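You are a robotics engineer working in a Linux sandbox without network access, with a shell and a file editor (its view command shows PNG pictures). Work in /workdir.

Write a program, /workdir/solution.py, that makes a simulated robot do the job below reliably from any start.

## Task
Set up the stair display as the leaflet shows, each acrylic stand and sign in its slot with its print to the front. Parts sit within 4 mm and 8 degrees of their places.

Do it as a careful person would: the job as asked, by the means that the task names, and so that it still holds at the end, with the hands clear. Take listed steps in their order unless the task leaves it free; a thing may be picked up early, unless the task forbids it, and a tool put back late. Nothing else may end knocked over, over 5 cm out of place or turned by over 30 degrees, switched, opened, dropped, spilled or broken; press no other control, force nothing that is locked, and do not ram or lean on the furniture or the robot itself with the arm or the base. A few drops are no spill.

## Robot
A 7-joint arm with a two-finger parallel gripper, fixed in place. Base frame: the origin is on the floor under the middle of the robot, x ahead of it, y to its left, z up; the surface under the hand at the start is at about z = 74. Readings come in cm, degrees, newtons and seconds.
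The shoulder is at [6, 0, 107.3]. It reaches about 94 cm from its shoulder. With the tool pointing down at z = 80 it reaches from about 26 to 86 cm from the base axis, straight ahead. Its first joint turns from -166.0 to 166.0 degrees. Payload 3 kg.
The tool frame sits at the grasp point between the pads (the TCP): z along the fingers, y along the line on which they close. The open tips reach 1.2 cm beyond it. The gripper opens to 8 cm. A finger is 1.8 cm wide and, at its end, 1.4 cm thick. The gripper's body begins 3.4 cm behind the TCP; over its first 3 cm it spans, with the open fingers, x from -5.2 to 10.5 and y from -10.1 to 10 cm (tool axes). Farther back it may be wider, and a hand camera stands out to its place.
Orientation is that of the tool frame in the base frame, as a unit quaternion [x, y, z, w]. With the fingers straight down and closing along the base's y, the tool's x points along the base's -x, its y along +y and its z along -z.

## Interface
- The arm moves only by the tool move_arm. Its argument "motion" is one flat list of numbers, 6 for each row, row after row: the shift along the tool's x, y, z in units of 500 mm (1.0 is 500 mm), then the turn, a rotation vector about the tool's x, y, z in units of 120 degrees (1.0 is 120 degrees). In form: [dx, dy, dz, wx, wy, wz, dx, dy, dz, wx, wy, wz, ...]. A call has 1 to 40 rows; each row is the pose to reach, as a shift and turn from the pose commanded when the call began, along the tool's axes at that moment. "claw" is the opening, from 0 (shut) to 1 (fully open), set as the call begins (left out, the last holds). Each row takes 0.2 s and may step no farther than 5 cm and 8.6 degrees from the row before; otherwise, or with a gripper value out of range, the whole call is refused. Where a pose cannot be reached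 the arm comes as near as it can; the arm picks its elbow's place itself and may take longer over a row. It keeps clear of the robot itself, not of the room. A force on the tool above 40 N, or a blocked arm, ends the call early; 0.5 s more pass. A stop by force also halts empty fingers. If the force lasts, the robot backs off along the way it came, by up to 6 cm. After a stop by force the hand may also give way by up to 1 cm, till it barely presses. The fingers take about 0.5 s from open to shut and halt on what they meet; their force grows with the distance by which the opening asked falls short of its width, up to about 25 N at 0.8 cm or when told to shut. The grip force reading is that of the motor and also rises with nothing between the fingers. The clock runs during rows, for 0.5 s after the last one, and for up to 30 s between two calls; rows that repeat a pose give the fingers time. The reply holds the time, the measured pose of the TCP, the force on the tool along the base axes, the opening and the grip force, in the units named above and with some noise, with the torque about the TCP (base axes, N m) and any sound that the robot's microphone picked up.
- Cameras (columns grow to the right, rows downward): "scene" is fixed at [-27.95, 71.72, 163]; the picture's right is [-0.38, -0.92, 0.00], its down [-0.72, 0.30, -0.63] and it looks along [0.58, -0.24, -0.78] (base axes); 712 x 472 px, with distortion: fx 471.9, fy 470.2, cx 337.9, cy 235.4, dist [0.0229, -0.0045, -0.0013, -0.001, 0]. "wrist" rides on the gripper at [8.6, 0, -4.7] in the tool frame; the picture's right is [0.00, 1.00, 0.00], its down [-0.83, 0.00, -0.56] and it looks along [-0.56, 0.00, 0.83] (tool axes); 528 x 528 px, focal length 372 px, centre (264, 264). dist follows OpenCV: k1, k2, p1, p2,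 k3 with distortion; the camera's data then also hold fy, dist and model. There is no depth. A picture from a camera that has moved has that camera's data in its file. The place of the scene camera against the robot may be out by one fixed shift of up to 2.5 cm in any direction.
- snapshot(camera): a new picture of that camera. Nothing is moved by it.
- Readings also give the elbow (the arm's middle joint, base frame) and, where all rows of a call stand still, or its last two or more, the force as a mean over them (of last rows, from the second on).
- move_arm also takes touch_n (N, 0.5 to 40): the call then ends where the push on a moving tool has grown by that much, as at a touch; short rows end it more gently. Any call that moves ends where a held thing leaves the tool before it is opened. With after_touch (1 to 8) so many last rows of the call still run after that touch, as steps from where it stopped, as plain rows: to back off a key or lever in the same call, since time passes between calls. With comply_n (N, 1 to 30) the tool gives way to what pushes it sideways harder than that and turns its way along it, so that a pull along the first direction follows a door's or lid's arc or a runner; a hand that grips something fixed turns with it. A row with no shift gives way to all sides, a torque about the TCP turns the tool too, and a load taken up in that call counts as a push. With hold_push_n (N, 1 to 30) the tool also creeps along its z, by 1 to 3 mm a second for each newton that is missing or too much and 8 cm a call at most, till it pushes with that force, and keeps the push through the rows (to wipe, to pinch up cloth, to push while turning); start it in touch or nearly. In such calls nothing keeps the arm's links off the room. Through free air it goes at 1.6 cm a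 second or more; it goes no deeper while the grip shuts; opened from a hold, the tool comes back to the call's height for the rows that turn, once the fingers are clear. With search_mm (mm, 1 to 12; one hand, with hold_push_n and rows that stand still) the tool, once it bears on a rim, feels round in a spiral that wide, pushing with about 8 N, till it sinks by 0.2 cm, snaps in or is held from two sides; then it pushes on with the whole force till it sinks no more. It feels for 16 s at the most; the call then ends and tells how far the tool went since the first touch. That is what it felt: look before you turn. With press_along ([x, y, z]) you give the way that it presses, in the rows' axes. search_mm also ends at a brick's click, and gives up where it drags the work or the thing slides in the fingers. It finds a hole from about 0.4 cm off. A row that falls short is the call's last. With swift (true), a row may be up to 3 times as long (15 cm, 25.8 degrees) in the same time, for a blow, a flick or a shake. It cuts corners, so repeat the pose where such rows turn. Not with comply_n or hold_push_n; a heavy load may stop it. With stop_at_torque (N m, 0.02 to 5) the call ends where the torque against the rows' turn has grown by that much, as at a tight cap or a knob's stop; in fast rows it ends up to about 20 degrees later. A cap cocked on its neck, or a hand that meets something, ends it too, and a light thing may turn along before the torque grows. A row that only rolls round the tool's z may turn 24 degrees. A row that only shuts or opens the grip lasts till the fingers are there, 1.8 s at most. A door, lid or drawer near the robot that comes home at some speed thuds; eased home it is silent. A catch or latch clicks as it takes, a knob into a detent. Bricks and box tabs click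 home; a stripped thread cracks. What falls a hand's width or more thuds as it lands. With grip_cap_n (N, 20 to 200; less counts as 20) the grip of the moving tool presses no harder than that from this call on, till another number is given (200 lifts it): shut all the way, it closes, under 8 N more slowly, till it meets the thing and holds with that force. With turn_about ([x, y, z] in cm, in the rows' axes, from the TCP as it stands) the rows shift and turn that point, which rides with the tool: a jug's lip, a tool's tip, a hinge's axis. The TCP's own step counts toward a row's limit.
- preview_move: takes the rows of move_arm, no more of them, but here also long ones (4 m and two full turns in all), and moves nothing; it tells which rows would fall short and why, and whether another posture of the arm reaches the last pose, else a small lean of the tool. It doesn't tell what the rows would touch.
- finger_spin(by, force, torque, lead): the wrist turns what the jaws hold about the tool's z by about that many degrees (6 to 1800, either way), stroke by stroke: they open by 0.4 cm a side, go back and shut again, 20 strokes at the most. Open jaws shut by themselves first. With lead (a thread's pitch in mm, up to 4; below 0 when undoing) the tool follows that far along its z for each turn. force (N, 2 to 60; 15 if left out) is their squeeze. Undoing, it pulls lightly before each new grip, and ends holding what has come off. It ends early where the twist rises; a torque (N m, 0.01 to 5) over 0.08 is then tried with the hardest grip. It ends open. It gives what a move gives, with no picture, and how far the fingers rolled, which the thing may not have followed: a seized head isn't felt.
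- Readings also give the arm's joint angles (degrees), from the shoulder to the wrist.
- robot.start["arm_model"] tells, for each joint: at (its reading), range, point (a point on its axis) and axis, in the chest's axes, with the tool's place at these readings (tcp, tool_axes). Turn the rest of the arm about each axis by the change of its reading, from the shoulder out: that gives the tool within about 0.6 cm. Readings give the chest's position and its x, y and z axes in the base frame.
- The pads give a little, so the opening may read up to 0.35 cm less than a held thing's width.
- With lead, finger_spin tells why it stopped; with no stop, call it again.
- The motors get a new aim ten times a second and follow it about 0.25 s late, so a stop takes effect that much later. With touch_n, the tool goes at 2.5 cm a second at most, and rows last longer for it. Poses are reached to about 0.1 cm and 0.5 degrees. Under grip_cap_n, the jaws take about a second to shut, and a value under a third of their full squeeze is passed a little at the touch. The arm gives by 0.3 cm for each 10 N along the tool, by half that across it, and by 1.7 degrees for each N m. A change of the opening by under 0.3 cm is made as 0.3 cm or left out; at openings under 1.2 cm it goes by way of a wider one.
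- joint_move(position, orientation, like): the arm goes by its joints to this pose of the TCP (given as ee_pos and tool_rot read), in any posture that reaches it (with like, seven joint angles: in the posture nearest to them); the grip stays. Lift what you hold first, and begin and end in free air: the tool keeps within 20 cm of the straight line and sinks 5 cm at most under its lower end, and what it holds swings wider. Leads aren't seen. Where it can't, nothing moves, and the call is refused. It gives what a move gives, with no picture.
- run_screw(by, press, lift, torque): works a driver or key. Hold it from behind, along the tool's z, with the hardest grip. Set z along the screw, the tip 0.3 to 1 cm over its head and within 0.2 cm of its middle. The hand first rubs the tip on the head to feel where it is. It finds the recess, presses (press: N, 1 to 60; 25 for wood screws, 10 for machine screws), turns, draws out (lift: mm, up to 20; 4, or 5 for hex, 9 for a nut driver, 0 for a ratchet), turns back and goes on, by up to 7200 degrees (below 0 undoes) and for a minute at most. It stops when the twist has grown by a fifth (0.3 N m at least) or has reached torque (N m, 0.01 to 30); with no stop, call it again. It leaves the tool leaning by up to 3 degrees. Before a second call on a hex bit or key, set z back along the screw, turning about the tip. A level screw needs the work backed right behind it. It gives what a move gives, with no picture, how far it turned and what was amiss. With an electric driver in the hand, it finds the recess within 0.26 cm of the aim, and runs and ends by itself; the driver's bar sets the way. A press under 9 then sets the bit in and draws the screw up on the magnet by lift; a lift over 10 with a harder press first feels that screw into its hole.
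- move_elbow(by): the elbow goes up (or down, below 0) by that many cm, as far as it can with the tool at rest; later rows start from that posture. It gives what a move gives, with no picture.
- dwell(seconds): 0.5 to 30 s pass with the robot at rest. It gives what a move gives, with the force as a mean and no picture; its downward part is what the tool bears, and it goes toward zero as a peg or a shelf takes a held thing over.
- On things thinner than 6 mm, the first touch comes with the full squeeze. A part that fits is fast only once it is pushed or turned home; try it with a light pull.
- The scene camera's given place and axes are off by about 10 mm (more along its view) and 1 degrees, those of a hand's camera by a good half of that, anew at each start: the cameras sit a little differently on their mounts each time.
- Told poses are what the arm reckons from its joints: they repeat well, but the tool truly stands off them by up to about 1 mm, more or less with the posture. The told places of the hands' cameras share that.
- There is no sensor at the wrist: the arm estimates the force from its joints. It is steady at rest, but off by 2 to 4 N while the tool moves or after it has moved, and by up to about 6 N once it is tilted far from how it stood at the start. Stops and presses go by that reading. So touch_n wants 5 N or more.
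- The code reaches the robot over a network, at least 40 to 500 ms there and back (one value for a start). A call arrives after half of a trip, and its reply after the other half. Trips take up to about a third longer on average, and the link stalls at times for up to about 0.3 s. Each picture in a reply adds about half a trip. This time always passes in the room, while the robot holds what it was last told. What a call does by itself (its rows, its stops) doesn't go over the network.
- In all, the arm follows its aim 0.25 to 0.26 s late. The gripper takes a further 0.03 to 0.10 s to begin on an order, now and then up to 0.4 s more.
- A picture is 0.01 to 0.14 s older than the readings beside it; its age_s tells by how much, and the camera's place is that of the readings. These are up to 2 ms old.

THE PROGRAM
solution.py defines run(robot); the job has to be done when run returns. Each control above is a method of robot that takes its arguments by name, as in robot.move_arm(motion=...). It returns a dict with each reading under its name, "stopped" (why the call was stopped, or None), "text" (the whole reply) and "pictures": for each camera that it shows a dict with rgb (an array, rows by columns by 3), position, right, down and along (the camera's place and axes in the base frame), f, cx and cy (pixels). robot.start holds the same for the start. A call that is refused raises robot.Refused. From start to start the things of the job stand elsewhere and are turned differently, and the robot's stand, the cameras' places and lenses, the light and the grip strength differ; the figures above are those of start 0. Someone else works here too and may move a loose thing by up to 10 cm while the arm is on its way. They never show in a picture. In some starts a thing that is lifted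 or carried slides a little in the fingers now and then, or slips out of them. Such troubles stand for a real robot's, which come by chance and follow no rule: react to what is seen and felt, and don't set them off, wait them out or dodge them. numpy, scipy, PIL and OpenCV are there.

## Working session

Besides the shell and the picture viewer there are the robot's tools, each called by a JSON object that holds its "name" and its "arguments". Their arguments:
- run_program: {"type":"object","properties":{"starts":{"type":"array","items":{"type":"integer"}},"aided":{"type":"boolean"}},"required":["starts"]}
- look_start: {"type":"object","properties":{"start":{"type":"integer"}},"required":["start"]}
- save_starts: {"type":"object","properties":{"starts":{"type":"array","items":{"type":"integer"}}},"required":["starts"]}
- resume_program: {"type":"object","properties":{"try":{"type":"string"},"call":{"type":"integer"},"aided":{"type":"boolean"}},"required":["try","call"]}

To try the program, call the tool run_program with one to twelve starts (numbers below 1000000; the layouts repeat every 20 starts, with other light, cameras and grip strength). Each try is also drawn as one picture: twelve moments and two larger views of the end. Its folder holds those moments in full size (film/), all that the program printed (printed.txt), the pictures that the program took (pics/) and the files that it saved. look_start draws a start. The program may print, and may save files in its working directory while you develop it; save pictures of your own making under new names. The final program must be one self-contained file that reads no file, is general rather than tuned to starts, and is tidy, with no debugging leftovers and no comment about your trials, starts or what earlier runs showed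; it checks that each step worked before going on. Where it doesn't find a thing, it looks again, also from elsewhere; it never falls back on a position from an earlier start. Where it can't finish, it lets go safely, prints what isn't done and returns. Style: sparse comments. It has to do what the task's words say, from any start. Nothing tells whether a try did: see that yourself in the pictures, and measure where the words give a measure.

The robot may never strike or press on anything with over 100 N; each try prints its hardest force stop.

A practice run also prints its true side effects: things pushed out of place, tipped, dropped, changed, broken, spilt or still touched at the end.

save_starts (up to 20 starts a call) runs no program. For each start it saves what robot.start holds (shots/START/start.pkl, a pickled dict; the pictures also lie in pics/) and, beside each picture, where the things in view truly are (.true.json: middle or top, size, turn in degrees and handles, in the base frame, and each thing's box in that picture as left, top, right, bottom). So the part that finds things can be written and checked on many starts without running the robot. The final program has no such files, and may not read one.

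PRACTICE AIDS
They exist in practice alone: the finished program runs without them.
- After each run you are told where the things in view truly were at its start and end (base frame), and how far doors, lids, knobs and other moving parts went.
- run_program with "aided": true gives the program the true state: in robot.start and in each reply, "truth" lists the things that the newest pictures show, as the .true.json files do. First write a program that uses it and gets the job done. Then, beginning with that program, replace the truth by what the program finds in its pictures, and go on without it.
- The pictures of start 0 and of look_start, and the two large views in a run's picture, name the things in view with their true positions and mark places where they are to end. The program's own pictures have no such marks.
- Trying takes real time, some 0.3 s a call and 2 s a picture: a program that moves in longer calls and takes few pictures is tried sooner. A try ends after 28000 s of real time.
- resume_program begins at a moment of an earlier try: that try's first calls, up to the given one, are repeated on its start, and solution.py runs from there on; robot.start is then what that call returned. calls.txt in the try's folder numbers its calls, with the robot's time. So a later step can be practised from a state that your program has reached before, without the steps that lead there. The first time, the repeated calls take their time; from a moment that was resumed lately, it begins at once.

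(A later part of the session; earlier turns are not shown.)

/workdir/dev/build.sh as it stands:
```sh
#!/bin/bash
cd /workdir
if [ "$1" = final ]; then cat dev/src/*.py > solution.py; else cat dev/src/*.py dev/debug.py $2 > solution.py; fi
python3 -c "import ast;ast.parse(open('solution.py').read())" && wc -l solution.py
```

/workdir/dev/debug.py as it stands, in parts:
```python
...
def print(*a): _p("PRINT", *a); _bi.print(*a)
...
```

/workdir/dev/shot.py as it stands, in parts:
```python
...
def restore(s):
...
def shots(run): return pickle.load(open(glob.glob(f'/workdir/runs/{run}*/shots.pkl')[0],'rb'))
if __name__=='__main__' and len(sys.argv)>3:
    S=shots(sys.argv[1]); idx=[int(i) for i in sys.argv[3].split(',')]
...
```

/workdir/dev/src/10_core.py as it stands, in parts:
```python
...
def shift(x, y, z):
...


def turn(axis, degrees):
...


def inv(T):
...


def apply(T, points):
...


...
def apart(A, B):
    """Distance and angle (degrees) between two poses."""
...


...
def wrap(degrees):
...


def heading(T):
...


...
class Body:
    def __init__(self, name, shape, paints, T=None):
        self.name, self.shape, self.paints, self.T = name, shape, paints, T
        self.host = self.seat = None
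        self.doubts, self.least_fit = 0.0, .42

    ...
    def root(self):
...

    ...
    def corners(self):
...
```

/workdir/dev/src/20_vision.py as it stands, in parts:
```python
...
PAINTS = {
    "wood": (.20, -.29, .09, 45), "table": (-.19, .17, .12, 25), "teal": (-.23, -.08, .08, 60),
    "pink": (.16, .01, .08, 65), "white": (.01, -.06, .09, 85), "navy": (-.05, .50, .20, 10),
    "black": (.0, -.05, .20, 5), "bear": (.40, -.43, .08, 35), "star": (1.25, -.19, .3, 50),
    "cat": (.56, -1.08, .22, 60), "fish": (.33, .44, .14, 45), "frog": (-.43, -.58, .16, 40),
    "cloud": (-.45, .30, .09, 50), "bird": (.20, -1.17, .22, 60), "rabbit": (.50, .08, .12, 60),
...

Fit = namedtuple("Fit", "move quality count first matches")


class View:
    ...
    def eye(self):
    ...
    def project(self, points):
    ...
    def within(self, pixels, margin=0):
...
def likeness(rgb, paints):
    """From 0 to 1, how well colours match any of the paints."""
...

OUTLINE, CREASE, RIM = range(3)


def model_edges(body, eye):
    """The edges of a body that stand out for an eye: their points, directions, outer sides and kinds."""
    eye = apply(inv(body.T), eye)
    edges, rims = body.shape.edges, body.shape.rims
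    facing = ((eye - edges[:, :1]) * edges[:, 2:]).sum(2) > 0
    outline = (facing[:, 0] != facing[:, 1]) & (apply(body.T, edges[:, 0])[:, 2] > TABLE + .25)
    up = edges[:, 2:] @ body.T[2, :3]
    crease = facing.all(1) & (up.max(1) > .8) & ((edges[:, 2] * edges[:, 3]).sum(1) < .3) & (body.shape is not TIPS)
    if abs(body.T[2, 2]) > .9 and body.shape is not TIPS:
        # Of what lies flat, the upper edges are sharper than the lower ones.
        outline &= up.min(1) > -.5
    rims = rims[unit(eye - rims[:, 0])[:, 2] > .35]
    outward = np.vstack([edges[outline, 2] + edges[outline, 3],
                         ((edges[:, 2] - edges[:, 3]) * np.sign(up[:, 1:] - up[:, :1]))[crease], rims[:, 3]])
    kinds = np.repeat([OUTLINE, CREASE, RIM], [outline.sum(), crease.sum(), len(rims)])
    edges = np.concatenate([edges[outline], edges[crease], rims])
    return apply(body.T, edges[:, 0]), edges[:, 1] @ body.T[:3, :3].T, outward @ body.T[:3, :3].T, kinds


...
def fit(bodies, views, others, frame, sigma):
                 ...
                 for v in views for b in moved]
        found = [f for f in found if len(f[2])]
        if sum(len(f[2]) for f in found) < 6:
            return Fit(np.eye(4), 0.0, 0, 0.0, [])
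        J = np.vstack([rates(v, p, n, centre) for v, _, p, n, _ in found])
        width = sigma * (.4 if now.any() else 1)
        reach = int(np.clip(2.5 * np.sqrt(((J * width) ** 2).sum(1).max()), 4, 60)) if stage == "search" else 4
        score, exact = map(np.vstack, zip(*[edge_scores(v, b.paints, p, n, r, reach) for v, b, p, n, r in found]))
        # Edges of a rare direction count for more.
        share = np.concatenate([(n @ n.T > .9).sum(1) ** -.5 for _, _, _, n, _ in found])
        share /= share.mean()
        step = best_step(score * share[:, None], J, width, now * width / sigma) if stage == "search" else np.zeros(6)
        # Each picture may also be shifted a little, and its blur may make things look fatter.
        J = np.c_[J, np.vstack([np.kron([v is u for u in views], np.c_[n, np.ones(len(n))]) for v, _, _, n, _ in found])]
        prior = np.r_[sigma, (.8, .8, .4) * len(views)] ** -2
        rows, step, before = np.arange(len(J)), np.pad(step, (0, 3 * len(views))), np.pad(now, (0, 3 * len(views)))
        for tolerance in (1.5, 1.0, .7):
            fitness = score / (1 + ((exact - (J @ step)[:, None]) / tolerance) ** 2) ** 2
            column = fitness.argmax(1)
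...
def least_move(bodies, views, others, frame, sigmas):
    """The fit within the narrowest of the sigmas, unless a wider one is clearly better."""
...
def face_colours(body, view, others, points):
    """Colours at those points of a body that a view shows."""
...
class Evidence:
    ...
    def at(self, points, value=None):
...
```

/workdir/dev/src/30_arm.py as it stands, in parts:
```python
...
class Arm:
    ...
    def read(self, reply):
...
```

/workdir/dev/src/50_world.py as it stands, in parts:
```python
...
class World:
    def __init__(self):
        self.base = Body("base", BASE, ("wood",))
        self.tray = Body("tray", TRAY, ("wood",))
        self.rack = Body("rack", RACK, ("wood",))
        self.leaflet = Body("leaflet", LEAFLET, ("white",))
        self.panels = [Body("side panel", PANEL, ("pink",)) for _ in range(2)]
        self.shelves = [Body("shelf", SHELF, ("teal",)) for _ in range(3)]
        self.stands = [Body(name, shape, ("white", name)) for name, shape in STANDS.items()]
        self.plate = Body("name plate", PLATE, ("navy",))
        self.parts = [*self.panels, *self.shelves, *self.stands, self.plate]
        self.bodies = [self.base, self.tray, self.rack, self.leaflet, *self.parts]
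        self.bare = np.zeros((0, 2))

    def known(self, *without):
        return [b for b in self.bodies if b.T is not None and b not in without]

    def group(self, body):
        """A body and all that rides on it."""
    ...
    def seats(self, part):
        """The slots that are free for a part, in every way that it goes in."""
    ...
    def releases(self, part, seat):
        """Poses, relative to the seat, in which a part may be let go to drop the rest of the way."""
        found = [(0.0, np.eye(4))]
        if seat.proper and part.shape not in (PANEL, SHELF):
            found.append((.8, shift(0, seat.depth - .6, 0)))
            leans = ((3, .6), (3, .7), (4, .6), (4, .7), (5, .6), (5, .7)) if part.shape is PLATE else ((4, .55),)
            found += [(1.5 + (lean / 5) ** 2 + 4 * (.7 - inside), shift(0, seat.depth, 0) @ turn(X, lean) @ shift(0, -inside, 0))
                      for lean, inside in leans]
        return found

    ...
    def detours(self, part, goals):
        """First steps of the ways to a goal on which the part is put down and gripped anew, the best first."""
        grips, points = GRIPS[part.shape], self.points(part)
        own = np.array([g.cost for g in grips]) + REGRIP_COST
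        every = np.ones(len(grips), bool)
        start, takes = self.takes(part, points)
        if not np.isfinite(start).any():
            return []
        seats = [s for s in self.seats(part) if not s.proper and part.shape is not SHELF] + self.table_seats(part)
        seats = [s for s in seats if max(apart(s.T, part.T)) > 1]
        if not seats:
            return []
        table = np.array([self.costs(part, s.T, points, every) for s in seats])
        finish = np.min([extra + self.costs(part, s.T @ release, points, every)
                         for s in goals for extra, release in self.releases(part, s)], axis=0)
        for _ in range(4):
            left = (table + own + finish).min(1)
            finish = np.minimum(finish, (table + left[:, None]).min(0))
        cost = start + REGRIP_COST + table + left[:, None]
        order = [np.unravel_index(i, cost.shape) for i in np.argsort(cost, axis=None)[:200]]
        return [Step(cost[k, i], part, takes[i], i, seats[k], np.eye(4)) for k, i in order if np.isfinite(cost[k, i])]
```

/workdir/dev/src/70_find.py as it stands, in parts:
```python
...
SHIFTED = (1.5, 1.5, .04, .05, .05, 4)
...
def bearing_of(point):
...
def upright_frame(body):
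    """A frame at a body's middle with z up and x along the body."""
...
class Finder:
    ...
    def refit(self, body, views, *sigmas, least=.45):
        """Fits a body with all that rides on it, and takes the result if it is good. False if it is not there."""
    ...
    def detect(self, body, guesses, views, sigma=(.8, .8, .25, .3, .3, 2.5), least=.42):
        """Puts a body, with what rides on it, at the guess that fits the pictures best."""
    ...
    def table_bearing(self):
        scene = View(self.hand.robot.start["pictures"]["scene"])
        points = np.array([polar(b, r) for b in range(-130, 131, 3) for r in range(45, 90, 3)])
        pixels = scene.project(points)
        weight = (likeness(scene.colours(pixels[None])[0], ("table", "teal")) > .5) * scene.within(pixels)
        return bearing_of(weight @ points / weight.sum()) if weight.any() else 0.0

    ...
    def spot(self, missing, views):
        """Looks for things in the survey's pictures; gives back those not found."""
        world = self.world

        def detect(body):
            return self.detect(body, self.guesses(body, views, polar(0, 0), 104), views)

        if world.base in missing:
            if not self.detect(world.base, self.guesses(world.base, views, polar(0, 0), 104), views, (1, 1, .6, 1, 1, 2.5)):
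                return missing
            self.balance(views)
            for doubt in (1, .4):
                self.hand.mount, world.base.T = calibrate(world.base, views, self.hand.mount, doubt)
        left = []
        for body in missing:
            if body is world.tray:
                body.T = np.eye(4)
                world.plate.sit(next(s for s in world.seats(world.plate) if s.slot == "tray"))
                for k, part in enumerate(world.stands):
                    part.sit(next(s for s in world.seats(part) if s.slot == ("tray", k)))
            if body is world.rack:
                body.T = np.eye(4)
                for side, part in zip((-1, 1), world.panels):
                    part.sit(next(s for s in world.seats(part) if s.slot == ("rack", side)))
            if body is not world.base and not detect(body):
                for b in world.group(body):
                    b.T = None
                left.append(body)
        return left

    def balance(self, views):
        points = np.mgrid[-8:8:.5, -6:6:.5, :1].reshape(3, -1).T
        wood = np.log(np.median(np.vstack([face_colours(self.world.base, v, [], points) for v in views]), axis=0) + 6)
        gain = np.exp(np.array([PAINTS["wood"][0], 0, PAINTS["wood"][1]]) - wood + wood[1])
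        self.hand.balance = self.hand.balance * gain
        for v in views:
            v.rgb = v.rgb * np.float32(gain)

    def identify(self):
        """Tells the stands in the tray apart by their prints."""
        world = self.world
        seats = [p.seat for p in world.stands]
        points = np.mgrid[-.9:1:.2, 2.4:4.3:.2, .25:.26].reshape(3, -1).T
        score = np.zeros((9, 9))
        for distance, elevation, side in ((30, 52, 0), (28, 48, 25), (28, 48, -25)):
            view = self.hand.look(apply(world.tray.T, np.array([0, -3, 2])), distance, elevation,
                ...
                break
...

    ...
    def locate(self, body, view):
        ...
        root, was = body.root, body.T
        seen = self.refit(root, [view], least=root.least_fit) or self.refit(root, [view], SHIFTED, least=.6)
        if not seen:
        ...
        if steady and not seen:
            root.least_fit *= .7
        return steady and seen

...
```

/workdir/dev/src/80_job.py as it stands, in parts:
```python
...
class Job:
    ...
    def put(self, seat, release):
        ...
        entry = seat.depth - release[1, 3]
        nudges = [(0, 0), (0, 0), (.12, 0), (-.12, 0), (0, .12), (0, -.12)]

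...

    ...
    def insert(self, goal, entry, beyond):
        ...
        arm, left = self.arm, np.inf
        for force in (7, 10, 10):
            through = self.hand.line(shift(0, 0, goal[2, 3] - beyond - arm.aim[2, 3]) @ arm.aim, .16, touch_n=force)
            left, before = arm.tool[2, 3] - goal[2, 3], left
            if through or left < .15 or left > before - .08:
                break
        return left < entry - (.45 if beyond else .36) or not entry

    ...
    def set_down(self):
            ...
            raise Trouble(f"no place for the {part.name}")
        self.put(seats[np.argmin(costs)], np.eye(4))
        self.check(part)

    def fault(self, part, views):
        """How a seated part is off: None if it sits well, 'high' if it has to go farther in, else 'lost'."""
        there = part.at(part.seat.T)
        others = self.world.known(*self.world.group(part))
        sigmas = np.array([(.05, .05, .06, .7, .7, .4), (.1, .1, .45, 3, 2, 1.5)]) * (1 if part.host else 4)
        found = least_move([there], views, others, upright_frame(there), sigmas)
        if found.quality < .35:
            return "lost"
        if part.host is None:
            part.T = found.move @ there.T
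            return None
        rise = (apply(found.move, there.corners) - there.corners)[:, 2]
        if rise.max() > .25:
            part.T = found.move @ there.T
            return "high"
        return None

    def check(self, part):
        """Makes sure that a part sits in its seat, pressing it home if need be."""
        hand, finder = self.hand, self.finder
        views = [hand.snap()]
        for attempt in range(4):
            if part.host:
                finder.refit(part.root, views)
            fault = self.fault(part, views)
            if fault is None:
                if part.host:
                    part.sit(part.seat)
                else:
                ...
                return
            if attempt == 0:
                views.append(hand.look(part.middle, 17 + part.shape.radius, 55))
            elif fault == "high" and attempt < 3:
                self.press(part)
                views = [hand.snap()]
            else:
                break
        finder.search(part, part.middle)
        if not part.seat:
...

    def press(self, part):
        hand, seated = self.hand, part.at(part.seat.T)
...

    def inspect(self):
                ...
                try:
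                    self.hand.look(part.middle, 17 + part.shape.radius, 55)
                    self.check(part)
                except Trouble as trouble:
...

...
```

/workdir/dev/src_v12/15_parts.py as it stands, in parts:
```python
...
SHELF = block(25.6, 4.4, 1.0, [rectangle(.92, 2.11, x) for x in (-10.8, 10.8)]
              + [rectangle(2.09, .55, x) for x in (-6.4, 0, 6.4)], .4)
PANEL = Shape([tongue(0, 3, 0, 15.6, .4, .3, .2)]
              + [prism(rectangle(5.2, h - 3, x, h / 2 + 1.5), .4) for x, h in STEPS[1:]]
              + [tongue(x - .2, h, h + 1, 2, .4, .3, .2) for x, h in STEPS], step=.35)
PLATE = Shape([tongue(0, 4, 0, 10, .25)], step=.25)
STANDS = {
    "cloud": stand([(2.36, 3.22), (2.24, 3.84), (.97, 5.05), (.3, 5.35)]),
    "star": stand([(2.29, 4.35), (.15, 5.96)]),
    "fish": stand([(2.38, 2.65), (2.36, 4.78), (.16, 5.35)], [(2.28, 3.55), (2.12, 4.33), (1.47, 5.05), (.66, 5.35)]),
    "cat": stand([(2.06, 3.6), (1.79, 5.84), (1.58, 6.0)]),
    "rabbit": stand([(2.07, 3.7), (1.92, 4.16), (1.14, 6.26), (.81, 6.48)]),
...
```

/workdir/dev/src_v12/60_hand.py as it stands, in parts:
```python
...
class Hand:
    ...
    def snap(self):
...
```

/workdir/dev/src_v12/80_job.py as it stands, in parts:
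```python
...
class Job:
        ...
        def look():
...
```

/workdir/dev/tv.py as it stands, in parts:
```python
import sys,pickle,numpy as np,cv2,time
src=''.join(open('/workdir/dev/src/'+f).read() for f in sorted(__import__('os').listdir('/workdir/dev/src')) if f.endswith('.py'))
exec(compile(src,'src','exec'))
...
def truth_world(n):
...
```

```bash
cd /workdir; python3 - <<'E'
def sub(f,a,b,n=1):
    p='dev/src/'+f; s=open(p).read(); assert s.count(a)>=1,(f,a); open(p,'w').write(s.replace(a,b) if n==0 else s.replace(a,b,n))
sub('20_vision.py',"""        # Edges of a rare direction count for more.
        share = np.concatenate([(n @ n.T > .9).sum(1) ** -.5 for _, _, _, n, _ in found])
""","""        # Edges of a rare direction count for more, those of the rounded stands for less.
        share = np.concatenate([(n @ n.T > .9).sum(1) ** -.5 * (.2 if b.name in STANDS else 1) for _, b, _, n, _ in found])
""")
sub('20_vision.py',"def model_edges(","""def model_edges(""")
sub('20_vision.py',"""OUTLINE, CREASE, RIM = range(3)


""","")
sub('20_vision.py','''Fit = namedtuple("Fit", "move quality count first matches")
''','''OUTLINE, CREASE, RIM = range(3)
Fit = namedtuple("Fit", "move quality count first matches")
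''')
sub('20_vision.py',"def model_edges(",'''def gain_for(colours, paint):
    """The white balance that makes these colours look like a paint."""
    log = np.log(np.median(colours, axis=0) + 6)
    return np.float32(np.exp(np.array([PAINTS[paint][0], 0, PAINTS[paint][1]]) - log + log[1]))


def table_colours(views):
    """The bluest pixels of some pictures."""
    colours = np.vstack([v.rgb[::4, ::4].reshape(-1, 3) for v in views])
    blue = (colours[:, 2] + 6) / (colours[:, 0] + 6)
    return colours[blue >= np.percentile(blue, 90)]


def model_edges(''')
p='dev/src/70_find.py'; s=open(p).read()
old=s[s.index("    def balance(self"):s.index("    def identify")]
s=s.replace(old,'''    def balance(self, views, colours, paint):
        gain = gain_for(colours, paint)
        self.hand.balance = self.hand.balance * gain
        for v in views:
            v.rgb = v.rgb * gain

''')
s=s.replace("""        if world.base in missing:
            if not self.detect(""","""        if world.base in missing:
            self.balance(views, table_colours(views), "table")
            if not self.detect(""")
s=s.replace("""            self.balance(views)
""","""            top = np.mgrid[-8:8:.5, -6:6:.5, :1].reshape(3, -1).T
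            self.balance(views, np.vstack([face_colours(world.base, v, [], top) for v in views]), "wood")
""")
s=s.replace("""(likeness(scene.colours(pixels[None])[0], ("table", "teal")) > .5) * scene.within(pixels)""","""(likeness(colours, ("table", "teal")) > .5) * scene.within(pixels)""")
s=s.replace("""        pixels = scene.project(points)
""","""        pixels = scene.project(points)
        colours = scene.colours(pixels[None])[0] * gain_for(table_colours([scene]), "table")
""")
s=s.replace("root.least_fit *= .7","root.least_fit *= .8").replace("or self.refit(root, [view], SHIFTED, least=.6)","or self.refit(root, [view], SHIFTED, least=.72)")
open(p,'w').write(s)
sub('10_core.py',"self.doubts, self.least_fit = 0.0, .42","self.doubts, self.least_fit = 0.0, .6")
sub('50_world.py',"""        self.bare = np.zeros((0, 2))
""","""        self.bare = np.zeros((0, 2))
        for shelf in self.shelves:
            shelf.least_fit = .72
""")
sub('50_world.py',"""        found = [(0.0, np.eye(4))]
""","""        if part.shape is PANEL and seat.host:
            # Its low end goes in first: caught on the rim, it would swing round in the fingers.
            return [(0.0, shift(.07, .18, 0) @ turn(Z, 1.3))]
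        found = [(0.0, np.eye(4))]
""")
sub('50_world.py',"seats[k], np.eye(4)) for k, i in order if np.isfinite(cost[k, i])]","seats[k], self.releases(part, seats[k])[0][1])\n                for k, i in order if np.isfinite(cost[k, i])]")
sub('80_job.py',"""        self.put(seats[np.argmin(costs)], np.eye(4))
""","""        seat = seats[np.argmin(costs)]
        self.put(seat, world.releases(part, seat)[0][1])
""")
sub('80_job.py',"nudges = [(0, 0), (0, 0), (.12, 0), (-.12, 0), (0, .12), (0, -.12)]","nudges = [(0, 0), (0, 0), (.14, 0), (-.14, 0), (0, .12), (0, -.12)]")
sub('80_job.py',"for force in (7, 10, 10):","for force in (7, 10, 13, 13):")
sub('80_job.py',"left > before - .08","left > before - .05")
sub('80_job.py',"return left < entry - (.45 if beyond else .36) or not entry","return left < min(entry - .36, .55) or not entry")
p='dev/src/80_job.py'; s=open(p).read()
old=s[s.index("    def fault(self"):s.index("    def check(self")]
s=s.replace(old,'''    def fault(self, part, views):
        """How a seated part is off: None if it sits well, 'high' if it has to go farther in, else 'lost'."""
        seat = part.seat
        there = part.at(seat.T)
        others = self.world.known(*self.world.group(part))
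        frame = upright_frame(there)
        sigma = np.array([.05, .05, .06, .7, .7, .4]) * (1 if seat.host else 4)
        best = least_move([there], views, others, frame, (sigma, sigma * (2, 2, 7, 4, 3, 4)))
        move, most = best.move, best.quality + .04
        half = {PANEL: 7.8, SHELF: 10.8, PLATE: 5}.get(part.shape)
        for end in (-half, half) if half and seat.host else ():
            # One end may rest on the rim.
            foot = frame @ shift(end, 0, there.corners[:, 2].min() - frame[2, 3])
            tipped = foot @ turn(Y, np.degrees(seat.depth / (2 * end))) @ inv(foot)
            found = fit([part.at(tipped @ there.T)], views, others, frame, sigma * (2, 1, 2, 2, 1, 2))
            if found.quality > most:
                move, most = found.move @ tipped, found.quality
        if most < .42:
            return "lost"
        high = seat.host and (apply(move, there.corners) - there.corners)[:, 2].max() > .25
        if high or not seat.host:
            part.T = move @ there.T
        return "high" if high else None

''')
s=s.replace("""        views = [hand.snap()]
        for attempt in range(4):
            if part.host:
                finder.refit(part.root, views)
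            fault = self.fault(part, views)
""","""        views = [hand.snap()]
        for attempt in range(4):
            if attempt or part.shape is PANEL:
                views = [hand.look(part.middle, 17 + part.shape.radius, 55, self.front_of(part))] + views[:attempt == 1]
            if part.host:
                finder.refit(part.root, views)
            fault = self.fault(part, views)
""")
s=s.replace("""            if attempt == 0:
                views.append(hand.look(part.middle, 17 + part.shape.radius, 55))
            elif fault == "high" and attempt < 3:
                self.press(part)
                views = [hand.snap()]
            else:
                break
""","""            if fault == "high" and attempt in (1, 2):
                self.press(part)
            elif attempt:
                break
""")
s=s.replace("""    def press(self, part):""",'''    def front_of(self, part):
        """The bearing from which to look at a seated part's face."""
        bearing = heading(part.T) + 90
        if part.shape is PANEL:
            return bearing + 180 * (abs(wrap(bearing - bearing_of(part.middle))) > 90)
        return heading(part.root.T) + 90 if part.host else None

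    def press(self, part):''')
s=s.replace("""                    self.hand.look(part.middle, 17 + part.shape.radius, 55)
                    self.check(part)""","""                    self.check(part)""")
open(p,'w').write(s)
E
grep -n "def check" -A28 dev/src/80_job.py
cat > dev/t22.py <<'E'
exec(open('/workdir/dev/shot.py').read())
S=shots(sys.argv[1]); j=Job.__new__(Job)
_f=fit
def fit(*a):
    r=_f(*a); print('%.2f'%r.quality,end=' '); return r
for i in map(int,sys.argv[2].split(',')):
    v,w=restore(S[i-1]); j.world=w; print(i,end=': '); Finder(None,w).refit(w.base,[v])
    for p in w.parts:
        if p.seat and p.seat.proper and p.shape in (PANEL,SHELF,PLATE): print('|',end=' '); print(p.seat.slot,j.fault(p,[v]),end=' ')
    print()
E
python3 dev/t22.py 013_start54 13,16,22,24,25,26,27,39,53,57;  python3 dev/t22.py 012_start36 13,14,15,18,27,38;  python3 dev/t22.py 013_start48 13,16,20
```

```text
240:    def check(self, part):
241-        """Makes sure that a part sits in its seat, pressing it home if need be."""
242-        hand, finder = self.hand, self.finder
243-        views = [hand.snap()]
244-        for attempt in range(4):
245-            if attempt or part.shape is PANEL:
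246-                views = [hand.look(part.middle, 17 + part.shape.radius, 55, self.front_of(part))] + views[:attempt == 1]
247-            if part.host:
248-                finder.refit(part.root, views)
249-            fault = self.fault(part, views)
250-            if fault is None:
251-                if part.host:
252-                    part.sit(part.seat)
253-                else:
254-                    part.seat = None
255-                    finder.settle(part)
256-                return
257-            if fault == "high" and attempt in (1, 2):
258-                self.press(part)
259-            elif attempt:
260-                break
261-        finder.search(part, part.middle)
262-        if not part.seat:
263-            raise Trouble("it did not stay in its slot")
264-
265-    def front_of(self, part):
266-        """The bearing from which to look at a seated part's face."""
267-        bearing = heading(part.T) + 90
268-        if part.shape is PANEL:
13: 0.73 0.73 | 0.60 0.62 0.51 0.74 ('groove', 1) high 
16: 0.74 0.74 | 0.00 0.00 0.00 0.00 ('groove', 1) lost | 0.71 0.71 0.15 0.10 ('groove', -1) None 
22: 0.40 0.40 | 0.23 0.89 0.16 0.89 ('groove', 1) high | 0.84 0.85 0.24 0.27 ('groove', -1) None | 0.30 0.45 0.25 0.32 ('step', 0) high 
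24: 0.58 0.58 | 0.24 0.84 0.20 0.82 ('groove', 1) high | 0.73 0.74 0.66 0.52 ('groove', -1) None 
25: 0.59 0.61 | 0.42 0.80 0.47 0.80 ('groove', 1) high | 0.66 0.66 0.49 0.36 ('groove', -1) None 
26: 0.55 0.56 | 0.25 0.79 0.36 0.78 ('groove', 1) high | 0.57 0.58 0.14 0.20 ('groove', -1) None 
27: 0.56 0.57 | 0.28 0.86 0.30 0.86 ('groove', 1) high | 0.61 0.61 0.53 0.17 ('groove', -1) None 
39: 0.62 0.62 | 0.16 0.86 0.16 0.86 ('groove', 1) high | 0.93 0.70 0.59 ('groove', -1) None 
53: 0.76 0.76 | 0.00 0.00 0.00 0.00 ('groove', 1) lost | 0.00 0.00 0.00 0.09 ('groove', -1) lost | 0.93 0.92 0.93 ('step', 0) None 
57: 0.82 0.82 | 0.93 0.54 0.01 ('groove', 1) None | 0.23 0.23 0.23 0.16 ('groove', -1) lost | 0.96 0.59 0.95 ('step', 0) None | 0.92 0.91 0.91 ('step', 1) None 
13: 0.77 0.77 | 0.66 0.76 0.42 0.82 ('groove', -1) high 
14: 0.81 0.81 | 0.55 0.66 0.41 0.75 ('groove', -1) high 
15: 0.29 0.32 | 0.80 0.80 0.16 0.08 ('groove', -1) None 
18: 0.75 0.75 | 0.00 0.00 0.00 0.00 ('groove', -1) lost | 0.64 0.69 0.38 0.60 ('groove', 1) None 
27: 0.76 0.76 | 0.84 0.87 0.54 0.13 ('groove', -1) None | 0.00 0.00 0.00 0.00 ('groove', 1) lost | 0.90 0.34 0.90 ('step', 0) None 
38: 0.78 0.78 | 0.00 0.00 0.00 0.00 ('groove', -1) lost | 0.76 0.76 0.21 0.17 ('groove', 1) None | 0.93 0.92 0.63 ('step', 0) None | 0.87 0.87 0.44 0.86 ('step', 1) None 
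13: 0.84 0.84 | 0.76 0.74 0.51 0.50 ('groove', -1) None 
16: 0.82 0.82 | 0.00 0.00 0.00 0.00 ('groove', -1) lost | 0.69 0.70 0.52 0.52 ('groove', 1) None 
20: 0.84 0.84 | 0.00 0.00 0.00 0.00 ('groove', -1) lost | 0.00 0.00 0.00 0.00 ('groove', 1) lost | 0.92 0.80 0.64 ('step', 0) None 
```

```bash
cd /workdir; python3 - <<'E'
def sub(f,a,b,n=1):
    p='dev/src/'+f; s=open(p).read(); assert s.count(a)>=1,(f,a); open(p,'w').write(s.replace(a,b) if n==0 else s.replace(a,b,n))
sub('80_job.py',"""'high' if it has to go farther in, else 'lost'.""","""'high' if it has to go farther in, 'hidden' or 'lost'.""")
sub('80_job.py',"""        move, most = best.move, best.quality + .04
""","""        if best.count < 15:
            return "hidden"
        move, most = best.move, best.quality + .04
""")
sub('80_job.py',"""            if fault is None:
                if part.host:""","""            if fault is None or attempt and fault == "hidden":
                if part.host:""")
E
dev/build.sh; cat dev/t9.py | head -30; cat > dev/sum.sh <<'E'
#!/bin/bash
# sum.sh batch : one line per try with all that was not smooth
for d in /workdir/runs/$1_*; do echo "== $(basename $d) $(tail -1 $d/log.txt)"; cat $d/log.txt | awk '/STEP/{s=$5" "$6} /insert False/{n++} /insert True/{if(n)printf "%s: %d misses; ", s, n; n=0} /PRESS|SEARCH|PRINT|Traceback|fault|detect/{ if ($4!="PRINT"||$5!="The") {gsub(/\[[^]]*\]$/,""); printf "%s %s %s %s %s %s %s; ", $3,$4,$5,$6,$7,$8,$9}}' | sed 's/  */ /g' | cut -c1-${2:-700}; echo; done
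E
chmod +x dev/sum.sh; dev/sum.sh 013
```

```text
1823 solution.py
exec(open('/workdir/dev/tv.py').read())
class FakeHand:
    held=None
    def __init__(s,st): s.mount=np.eye(4); s.balance=np.ones(3); s.robot=type('R',(),{'start':st})
for f in sorted(glob.glob('runs/007_start*/shots.pkl')):
    n=int(f.split('start')[1].split('/')[0]); S=pickle.load(open(f,'rb')); st=pickle.load(open(f'shots/{n}/start.pkl','rb'))
    M=inv(pose(st['ee_pos'],Rotation.from_quat(st['tool_rot']).as_matrix()))@View(st['pictures']['wrist']).told
    V=[View(p) for p in S[:3]]
    for v in V:
        v.tool=v.told@inv(M); v.hand=[Body("finger", FINGER, ("black",), v.tool @ turn(Z, a) @ shift(0, 4, 0)) for a in (0, 180)]
    w=World(); h=FakeHand(st); F=Finder(h,w); t0=time.time()
    left=F.spot([w.base,w.leaflet,w.tray,*w.shelves,w.rack],V); tw=truth_world(n)
    e=lambda a,b: np.round(apart(a.T,b.T),1) if a.T is not None else None
    print(n,round(time.time()-t0,1),[b.name for b in left],h.mount[:3,3].round(2),'base',e(w.base,tw.base),'tray',e(w.tray,tw.tray),'rack',e(w.rack,tw.rack),[round(min(apart(s.T,t.T)[0] for t in tw.shelves if t.T is not None),1) for s in w.shelves if s.T is not None],w.leaflet.T[:3,3].round(1) if w.leaflet.T is not None else None, round(F.table_bearing()-bearing_of(tw.base.T[:3,3])))
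    if n==int(sys.argv[1]): mont([overlay(v,w.known(),scale=1) for v in V],'v/a.png',3)
== 013_start41 [28 50s p13] real 50 cpu 6
p4] detect base False ; p6] detect base False ; p11] detect base False ; p13] detect base False ; p13] PRINT could not find the base,; p13] PRINT Not in place: side panel,; 

== 013_start43 [309 580s p76] real 617 cpu 43
p4] detect base [48.74 53.4 75.74] ; p4] detect leaflet [78.6 47.14 74.64] ; p4] detect tray [71.6 28.04 76.01] ; p4] detect shelf [20.06 67. 75.04] ; p4] detect shelf [21.47 76.48 75.05] ; p4] detect shelf [ 9.15 65.09 75.; p4] detect rack [36.06 84.58 76.27] ; side panel: 1 misses; fish c0.0: 1 misses; p53] PRINT frog: the frog slipped out; p53] SEARCH frog ; 

== 013_start44 [322 590s p80] real 621 cpu 43
p4] detect base [64.87 25.5 75.91] ; p4] detect leaflet [82.98 -2.17 74.62] ; p4] detect tray [ 59.19 -10.35 76.13]; p4] detect shelf [42.94 59.22 74.96] ; p4] detect shelf [59.92 59.18 74.97] ; p4] detect shelf [51.33 52.77 74.94] ; p4] detect rack [77.62 50.46 76.21] ; p24] PRINT shelf: the shelf slipped out; p24] SEARCH shelf ; p31] detect shelf [43.51 58.69 74.94] ; p31] PRINT shelf: it has been moved; price c2.6: 1 misses; 

== 013_start48 [287 473s p70] real 547 cpu 36
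p4] detect base [38.32 42.61 76.15] ; p4] detect leaflet [74.87 46.62 74.59] ; p4] detect tray [65.75 21.14 76.03] ; p4] detect shelf [ 2.35 57.56 74.94]; p4] detect shelf [ 8.32 62.31 74.95]; p4] detect shelf [19.08 63.11 74.95] ; p4] detect rack [30.97 72.15 76.25] ; name plate: 2 misses; 

== 013_start49 [414 760s p91] real 905 cpu 48
p4] detect base [55.75 21.87 75.94] ; p4] detect leaflet [82.36 -7.16 74.64] ; p4] detect tray [62.62 -6.92 76.04] ; p4] detect shelf [44.04 52.17 75.02] ; p4] detect shelf [51.58 56.09 75.02] ; p4] detect shelf [61.02 50.94 75.01] ; p4] detect rack [73.09 54.66 76.25] ; p69] PRINT name plate: it does not; name plate: 6 misses; p80] PRINT name plate: it does not; name plate: 6 misses; name plate: 2 misses; 

== 013_start51 [289 573s p70] real 593 cpu 36
p4] detect base [41.86 47.19 75.95] ; p4] detect leaflet [84.66 42.93 74.69] ; p4] detect tray [67.97 29.37 75.99] ; p4] detect shelf [10.91 54.26 74.95] ; p4] detect shelf [17.87 59.7 74.95] ; p4] detect shelf [28.01 70.08 74.97] ; p4] detect rack [43.98 73.94 76.26] ; side panel: 1 misses; side panel: 1 misses; 

== 013_start54 [430 732s p101] real 777 cpu 52
p4] detect base [ 46.84 -37.72 76.14]; p4] detect leaflet [ 46.65 -72.63 74.63]; p4] detect tray [ 23.62 -57.39 76.1; p4] detect shelf [65.86 -6.21 74.97] ; p4] detect shelf [66.1 5.67 74.95] ; p4] detect shelf [ 65.76 -16.23 74.97]; p4] detect rack [ 78.76 -23.08 76.2; p21] fault shelf lost ; p22] fault shelf high ; p22] PRESS shelf ; p23] fault shelf lost ; p23] SEARCH shelf ; p28] PRINT shelf: it did not stay; p36] PRINT shelf: it does not go; shelf c0.3: 6 misses; p40] PRINT shelf: the shelf slipped out; p40] SEARCH shelf ; shelf c0.1: 4 misses; 

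== 013_start58 [341 550s p78] real 636 cpu 40
p4] detect base [47.52 46.21 76.06] ; p4] detect leaflet [74.25 51.69 74.66] ; p4] detect tray [66.66 27.66 76.03] ; p4] detect shelf [40.81 63.21 74.96] ; p4] detect shelf [20.58 55.9 74.95] ; p4] detect shelf [18.02 73.68 74.96] ; p4] detect rack [34.5 78.94 76.23] ; bird c1.6: 3 misses; price c2.5: 1 misses; name plate: 3 misses; 
```

```bash
cd /workdir; sed -i 's/if (\$4!="PRINT"||\$5!="The")/if (($4!="PRINT"||$5!="The")\&\&!($3=="p4]"\&\&$6!="False"))/' dev/sum.sh; cat > dev/t23.py <<'E'
exec(open('/workdir/dev/shot.py').read())
class FakeHand:
    held=None
    def __init__(s): s.mount=np.eye(4); s.balance=np.ones(3)
for run in sys.argv[1:]:
    S=shots(run)[:4]; n=int(run.split('start')[1])%20; tw=truth_world(n); o=[]
    for g in ((1,1,1),(1.13,1,.87),(.87,1,1.13),(.6,.6,.6),(1.3,1.3,1.3)):
        V=[restore(s)[0] for s in S]
        for v in V: v.rgb=np.clip(v.rgb*np.float32(g),0,255)
        w=World(); h=FakeHand(); F=Finder(h,w)
        left=F.spot([w.base,w.leaflet,w.tray,*w.shelves,w.rack],V)
        e=max([apart(a.T,b.T)[0]+apart(a.T,b.T)[1]/10 for a,b in ((w.base,tw.base),(w.tray,tw.tray)) if a.T is not None]+[0])
        o.append(f"{[b.name for b in left]} {e:.1f}")
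    print(run,*o,sep=' | ')
E
python3 dev/t23.py 013_start41 013_start43 013_start44 013_start48 012_start8 012_start0 > /tmp/a & python3 dev/t23.py 013_start49 013_start51 013_start54 013_start58 012_start30 012_start36 > /tmp/b; wait; cat /tmp/a /tmp/b
```

```text
Traceback (most recent call last):
  File "/workdir/dev/t23.py", line 1, in <module>
    exec(open('/workdir/dev/shot.py').read())
    ~~~~^^^^^^^^^^^^^^^^^^^^^^^^^^^^^^^^^^^^^
  File "<string>", line 16, in <module>
ValueError: invalid literal for int() with base 10: '013_start44'
Traceback (most recent call last):
  File "/workdir/dev/t23.py", line 1, in <module>
    exec(open('/workdir/dev/shot.py').read())
    ~~~~^^^^^^^^^^^^^^^^^^^^^^^^^^^^^^^^^^^^^
  File "<string>", line 16, in <module>
ValueError: invalid literal for int() with base 10: '013_start54'
```

```bash
cd /workdir; sed -i "s/if __name__=='__main__' and len(sys.argv)>3:/if sys.argv[0].endswith('shot.py'):/" dev/shot.py; python3 dev/t23.py 013_start41 013_start43 013_start44 013_start48 012_start8 012_start0 > /tmp/a & python3 dev/t23.py 013_start49 013_start51 013_start54 013_start58 012_start30 012_start36 > /tmp/b; wait; cat /tmp/a /tmp/b
```

```text
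013_start41 | [] 0.4 | [] 0.4 | [] 0.4 | [] 0.4 | ['shelf', 'shelf', 'shelf'] 0.4
013_start43 | [] 0.1 | [] 0.1 | [] 0.1 | [] 0.1 | [] 0.1
013_start44 | [] 0.4 | [] 0.4 | [] 0.4 | [] 0.4 | [] 0.4
013_start48 | [] 0.6 | [] 0.6 | [] 0.6 | [] 0.6 | [] 0.6
012_start8 | [] 0.6 | [] 0.6 | [] 0.6 | [] 0.6 | ['shelf', 'shelf', 'shelf'] 0.6
012_start0 | [] 0.3 | [] 0.3 | [] 0.3 | [] 0.3 | ['shelf'] 0.2
013_start49 | [] 0.2 | [] 0.2 | [] 0.2 | [] 0.2 | [] 0.2
013_start51 | [] 0.4 | [] 0.4 | [] 0.4 | [] 0.4 | [] 0.4
013_start54 | [] 0.6 | [] 0.6 | [] 0.6 | [] 0.6 | [] 0.6
013_start58 | [] 0.3 | [] 0.3 | [] 0.3 | [] 0.3 | [] 0.3
012_start30 | [] 0.1 | [] 0.1 | [] 0.1 | [] 0.1 | [] 0.1
012_start36 | [] 0.5 | [] 0.5 | [] 0.5 | [] 0.5 | ['shelf'] 0.5
```

```bash
cd /workdir && wc -l dev/src/* solution.py && cat dev/src/10_core* dev/src/15_parts*
```

```text
   180 dev/src/10_core.py
    54 dev/src/15_parts.py
   391 dev/src/20_vision.py
   124 dev/src/30_arm.py
   134 dev/src/40_grasp.py
   170 dev/src/50_world.py
   116 dev/src/60_hand.py
   263 dev/src/70_find.py
   324 dev/src/80_job.py
  1823 solution.py
  3579 total
"""Sets up the stair display as its leaflet shows. Lengths are in cm, poses are 4x4 matrices."""
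import copy
import itertools
from collections import namedtuple

import cv2
import numpy as np
from scipy.ndimage import gaussian_filter1d, maximum_filter, maximum_filter1d
from scipy.optimize import least_squares, linear_sum_assignment
from scipy.spatial import ConvexHull, cKDTree
from scipy.spatial.transform import Rotation

TABLE = 74.0
X, Y, Z = np.eye(3)


# ---------------------------------------------------------------- geometry

def rot(v):
    return cv2.Rodrigues(np.asarray(v, float))[0]


def rotvec(R):
    return Rotation.from_matrix(R[:3, :3]).as_rotvec()


def pose(p=(0, 0, 0), R=np.eye(3)):
    T = np.eye(4)
    T[:3, :3], T[:3, 3] = R, p
    return T


def shift(x, y, z):
    return pose((x, y, z))


def turn(axis, degrees):
    return pose(R=rot(np.radians(degrees) * np.asarray(axis)))


def inv(T):
    return pose(-T[:3, 3] @ T[:3, :3], T[:3, :3].T)


def apply(T, points):
    return points @ T[:3, :3].T + T[:3, 3]


def unit(v):
    return v / np.maximum(np.linalg.norm(v, axis=-1, keepdims=True), 1e-9)


def apart(A, B):
    """Distance and angle (degrees) between two poses."""
    return np.linalg.norm(A[:3, 3] - B[:3, 3]), np.degrees(np.linalg.norm(rotvec(inv(A) @ B)))


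def blend(A, B, t):
    return pose(A[:3, 3] + t * (B[:3, 3] - A[:3, 3]), A[:3, :3] @ rot(t * rotvec(inv(A) @ B)))


def wrap(degrees):
    return (degrees + 180) % 360 - 180


def heading(T):
    return np.degrees(np.arctan2(T[1, 0], T[0, 0]))


def level(T, z):
    return shift(T[0, 3], T[1, 3], z) @ turn(Z, heading(T))


def rectangle(w, h, x=0.0, y=0.0):
    return np.array([(-w, -h), (w, -h), (w, h), (-w, h)]) / 2 + (x, y)


def prism(polygon, half):
    return np.array([(x, y, z) for z in (-half, half) for x, y in polygon])


def box_corners(box):
    return np.array(list(itertools.product(*np.reshape(box, (3, 2)))), float)


def planes_of(corners):
    return np.unique(ConvexHull(corners).equations.round(5), axis=0)


def ray_entry(planes, origin, rays):
    """Where origin + t * ray enters a convex solid; inf for a miss."""
    rate = rays @ planes[:, :3].T
    t = -(planes[:, :3] @ origin + planes[:, 3]) / np.where(abs(rate) < 1e-9, 1e-9, rate)
    enter = np.where(rate <= -1e-9, t, 0).max(1)
    leave = np.where(rate > -1e-9, t, np.inf).min(1)
    return np.where(enter < leave, enter, np.inf)


class Shape:
    """A union of convex pieces, with points on its edges and faces. Slots open in its top."""

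    def __init__(self, pieces, slots=(), step=.3):
        self.pieces = [planes_of(p) for p in pieces]
        self.corners = np.vstack(pieces)
        self.low, self.high = self.corners.min(0), self.corners.max(0)
        self.middle = (self.low + self.high) / 2
        self.radius = np.linalg.norm(self.high - self.low) / 2
        edges, points, faces = [], [self.corners], []
        for k, corners in enumerate(pieces):
            hull = ConvexHull(corners)
            for i, near in enumerate(hull.neighbors):
                a, b, c = corners[hull.simplices[i]]
                points.append(self.spread(a, b, c, 1.6 * step))
                faces.append((a, b, c, hull.equations[i, :3]))
                for j in near[near > i]:
                    n, m = hull.equations[[i, j], :3]
                    if n @ m < .9999:
                        ends = corners[np.intersect1d(hull.simplices[i], hull.simplices[j])]
                        edges += [e for e in self.edge(*ends, n, m, step) if self.distance(e[0][None], k)[0] > .02]
        self.edges = np.array(edges)
        self.points = np.vstack(points + [self.edges[:, 0]])
        self.points = self.points[np.unique((self.points / (.7 * step)).round(), axis=0, return_index=True)[1]]
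        self.skin = self.scatter(np.array(faces), 160)
        rims = [np.c_[s, np.full(4, self.high[2])] for s in slots]
        self.rims = np.reshape([e for r in rims for a, b in zip(r, np.roll(r, -1, 0))
                                for e in self.edge(a, b, Z, np.cross(Z, unit(b - a)), .7 * step, .1)], (-1, 4, 3))

    @staticmethod
    def edge(a, b, n, m, step, margin=0.0):
        way = unit(b - a)
        a, b = a + margin * way, b - margin * way
        count = max(3, round(np.linalg.norm(b - a) / step))
        return [(a + (b - a) * (i + .5) / count, way, n, m) for i in range(count)]

    @staticmethod
    def spread(a, b, c, step):
        n = int(max(np.linalg.norm(b - a), np.linalg.norm(c - a)) / step) + 1
        u, v = np.mgrid[:n + 1, :n + 1].reshape(2, -1, 1) / n
        return (a + u * (b - a) + v * (c - a))[(u + v <= 1)[:, 0]]

    def scatter(self, faces, count):
        """Points spread evenly over the outer faces, with their normals."""
        area = np.cumsum(np.linalg.norm(np.cross(faces[:, 1] - faces[:, 0], faces[:, 2] - faces[:, 0]), axis=1))
        i = np.arange(count) + .5
        a, b, c, n = faces[np.searchsorted(area, area[-1] * i / count)].transpose(1, 0, 2)
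        u, v = np.sqrt(i * .7549 % 1)[:, None], (i * .5698 % 1)[:, None]
        points = a + u * (b - a) + u * v * (c - b)
        return np.stack([points, n], 1)[self.distance(points + .02 * n) > 0]

    def distance(self, points, skip=None):
        found = [(points @ p[:, :3].T + p[:, 3]).max(1) for k, p in enumerate(self.pieces) if k != skip]
        return np.min(found, axis=0) if found else np.full(len(points), np.inf)

    def entry(self, origin, rays):
        return np.min([ray_entry(p, origin, rays) for p in self.pieces], axis=0)


class Body:
    def __init__(self, name, shape, paints, T=None):
        self.name, self.shape, self.paints, self.T = name, shape, paints, T
        self.host = self.seat = None
        self.doubts, self.least_fit = 0.0, .6

    def sit(self, seat):
        self.seat, self.host, self.T = seat, seat.host, seat.T

    @property
    def root(self):
        return self.host.root if self.host else self

    @property
    def middle(self):
        return apply(self.T, self.shape.middle)

    @property
    def corners(self):
        return apply(self.T, self.shape.corners)

    def at(self, T):
        return Body(self.name, self.shape, self.paints, T)


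# ---------------------------------------------------------------- the parts
# Flat parts have x across, y up and z out of the printed face; blocks and shelves have z up.

UPRIGHT = turn(X, 90)


def tongue(x, y0, y1, width, half, taper=.25, bevel=.15):
    """A tab from y0 to its chamfered end at y1."""
    waist = y1 + taper * np.sign(y0 - y1)
    return np.array([(x + sx * (width / 2 - cut), y, sz * (half - cut)) for sx in (-1, 1) for sz in (-1, 1)
                     for y, cut in ((y0, 0), (waist, 0), (y1, bevel))])


def block(w, d, h, slots, step=.5):
    return Shape([box_corners((-w / 2, w / 2, -d / 2, d / 2, -h, 0))], slots, step)


def stand(right, left=None):
    outline = [(1.8, 1), *right, *[(-x, y) for x, y in (left or right)], (-1.8, 1)]
    return Shape([prism(outline, .25), tongue(0, 1, 0, 2, .25)], step=.2)


STEPS = ((-5.2, 3.0), (0.0, 6.6), (5.2, 10.2))
TRAY_SLOTS = [(x, y) for y in (-10.5, -3, 4.5) for x in (-8, 0, 8)]
BASE = block(27, 20, 2.2, [rectangle(.88, 15.7, x, 1.2) for x in (-10.8, 10.8)] + [rectangle(10.09, .55, 0, -8.5)])
TRAY = block(23, 28, 2.0, [])
RACK = block(20, 10, 2.2, [])
SHELF = block(25.6, 4.4, 1.0, [rectangle(.92, 2.11, x) for x in (-10.8, 10.8)]
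              + [rectangle(2.09, .55, x) for x in (-6.4, 0, 6.4)], .4)
PANEL = Shape([tongue(0, 3, 0, 15.6, .4, .3, .2)]
              + [prism(rectangle(5.2, h - 3, x, h / 2 + 1.5), .4) for x, h in STEPS[1:]]
              + [tongue(x - .2, h, h + 1, 2, .4, .3, .2) for x, h in STEPS], step=.35)
PLATE = Shape([tongue(0, 4, 0, 10, .25)], step=.25)
STANDS = {
    "cloud": stand([(2.36, 3.22), (2.24, 3.84), (.97, 5.05), (.3, 5.35)]),
    "star": stand([(2.29, 4.35), (.15, 5.96)]),
    "fish": stand([(2.38, 2.65), (2.36, 4.78), (.16, 5.35)], [(2.28, 3.55), (2.12, 4.33), (1.47, 5.05), (.66, 5.35)]),
    "cat": stand([(2.06, 3.6), (1.79, 5.84), (1.58, 6.0)]),
    "rabbit": stand([(2.07, 3.7), (1.92, 4.16), (1.14, 6.26), (.81, 6.48)]),
    "bear": stand([(2.05, 3.58), (1.98, 5.03), (1.77, 5.47), (1.26, 5.68)]),
    "frog": stand([(2.05, 3.58), (1.98, 5.0), (1.77, 5.45), (1.2, 5.7)]),
    "price": stand([(2.38, 1), (2.38, 5.38)]),
    "bird": stand([(2.06, 3.66), (1.88, 4.43), (1.25, 5.06), (.4, 5.36)]),
}
LEAFLET = Shape([prism(rectangle(42, 29.7, 0, 14.85), .1)], step=.8)

# The outer side and the end of each fingertip, as the wrist camera sees them with the hand open.
TIPS = Shape([box_corners((-.88, .88, y, y + 1.18, -.3, .99)) for y in (-5.43, 4.25)], step=.08)
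TIPS.edges = np.array([e for e in TIPS.edges if e[0, 0] > .87 and (abs(e[0, 1]) > 5.42 or e[0, 2] > .98)])

# The leaflet's rows from the front to the back, each from left to right.
ROWS = (("frog", "price", "bird"), ("cat", "rabbit", "bear"), ("cloud", "star", "fish"))
```

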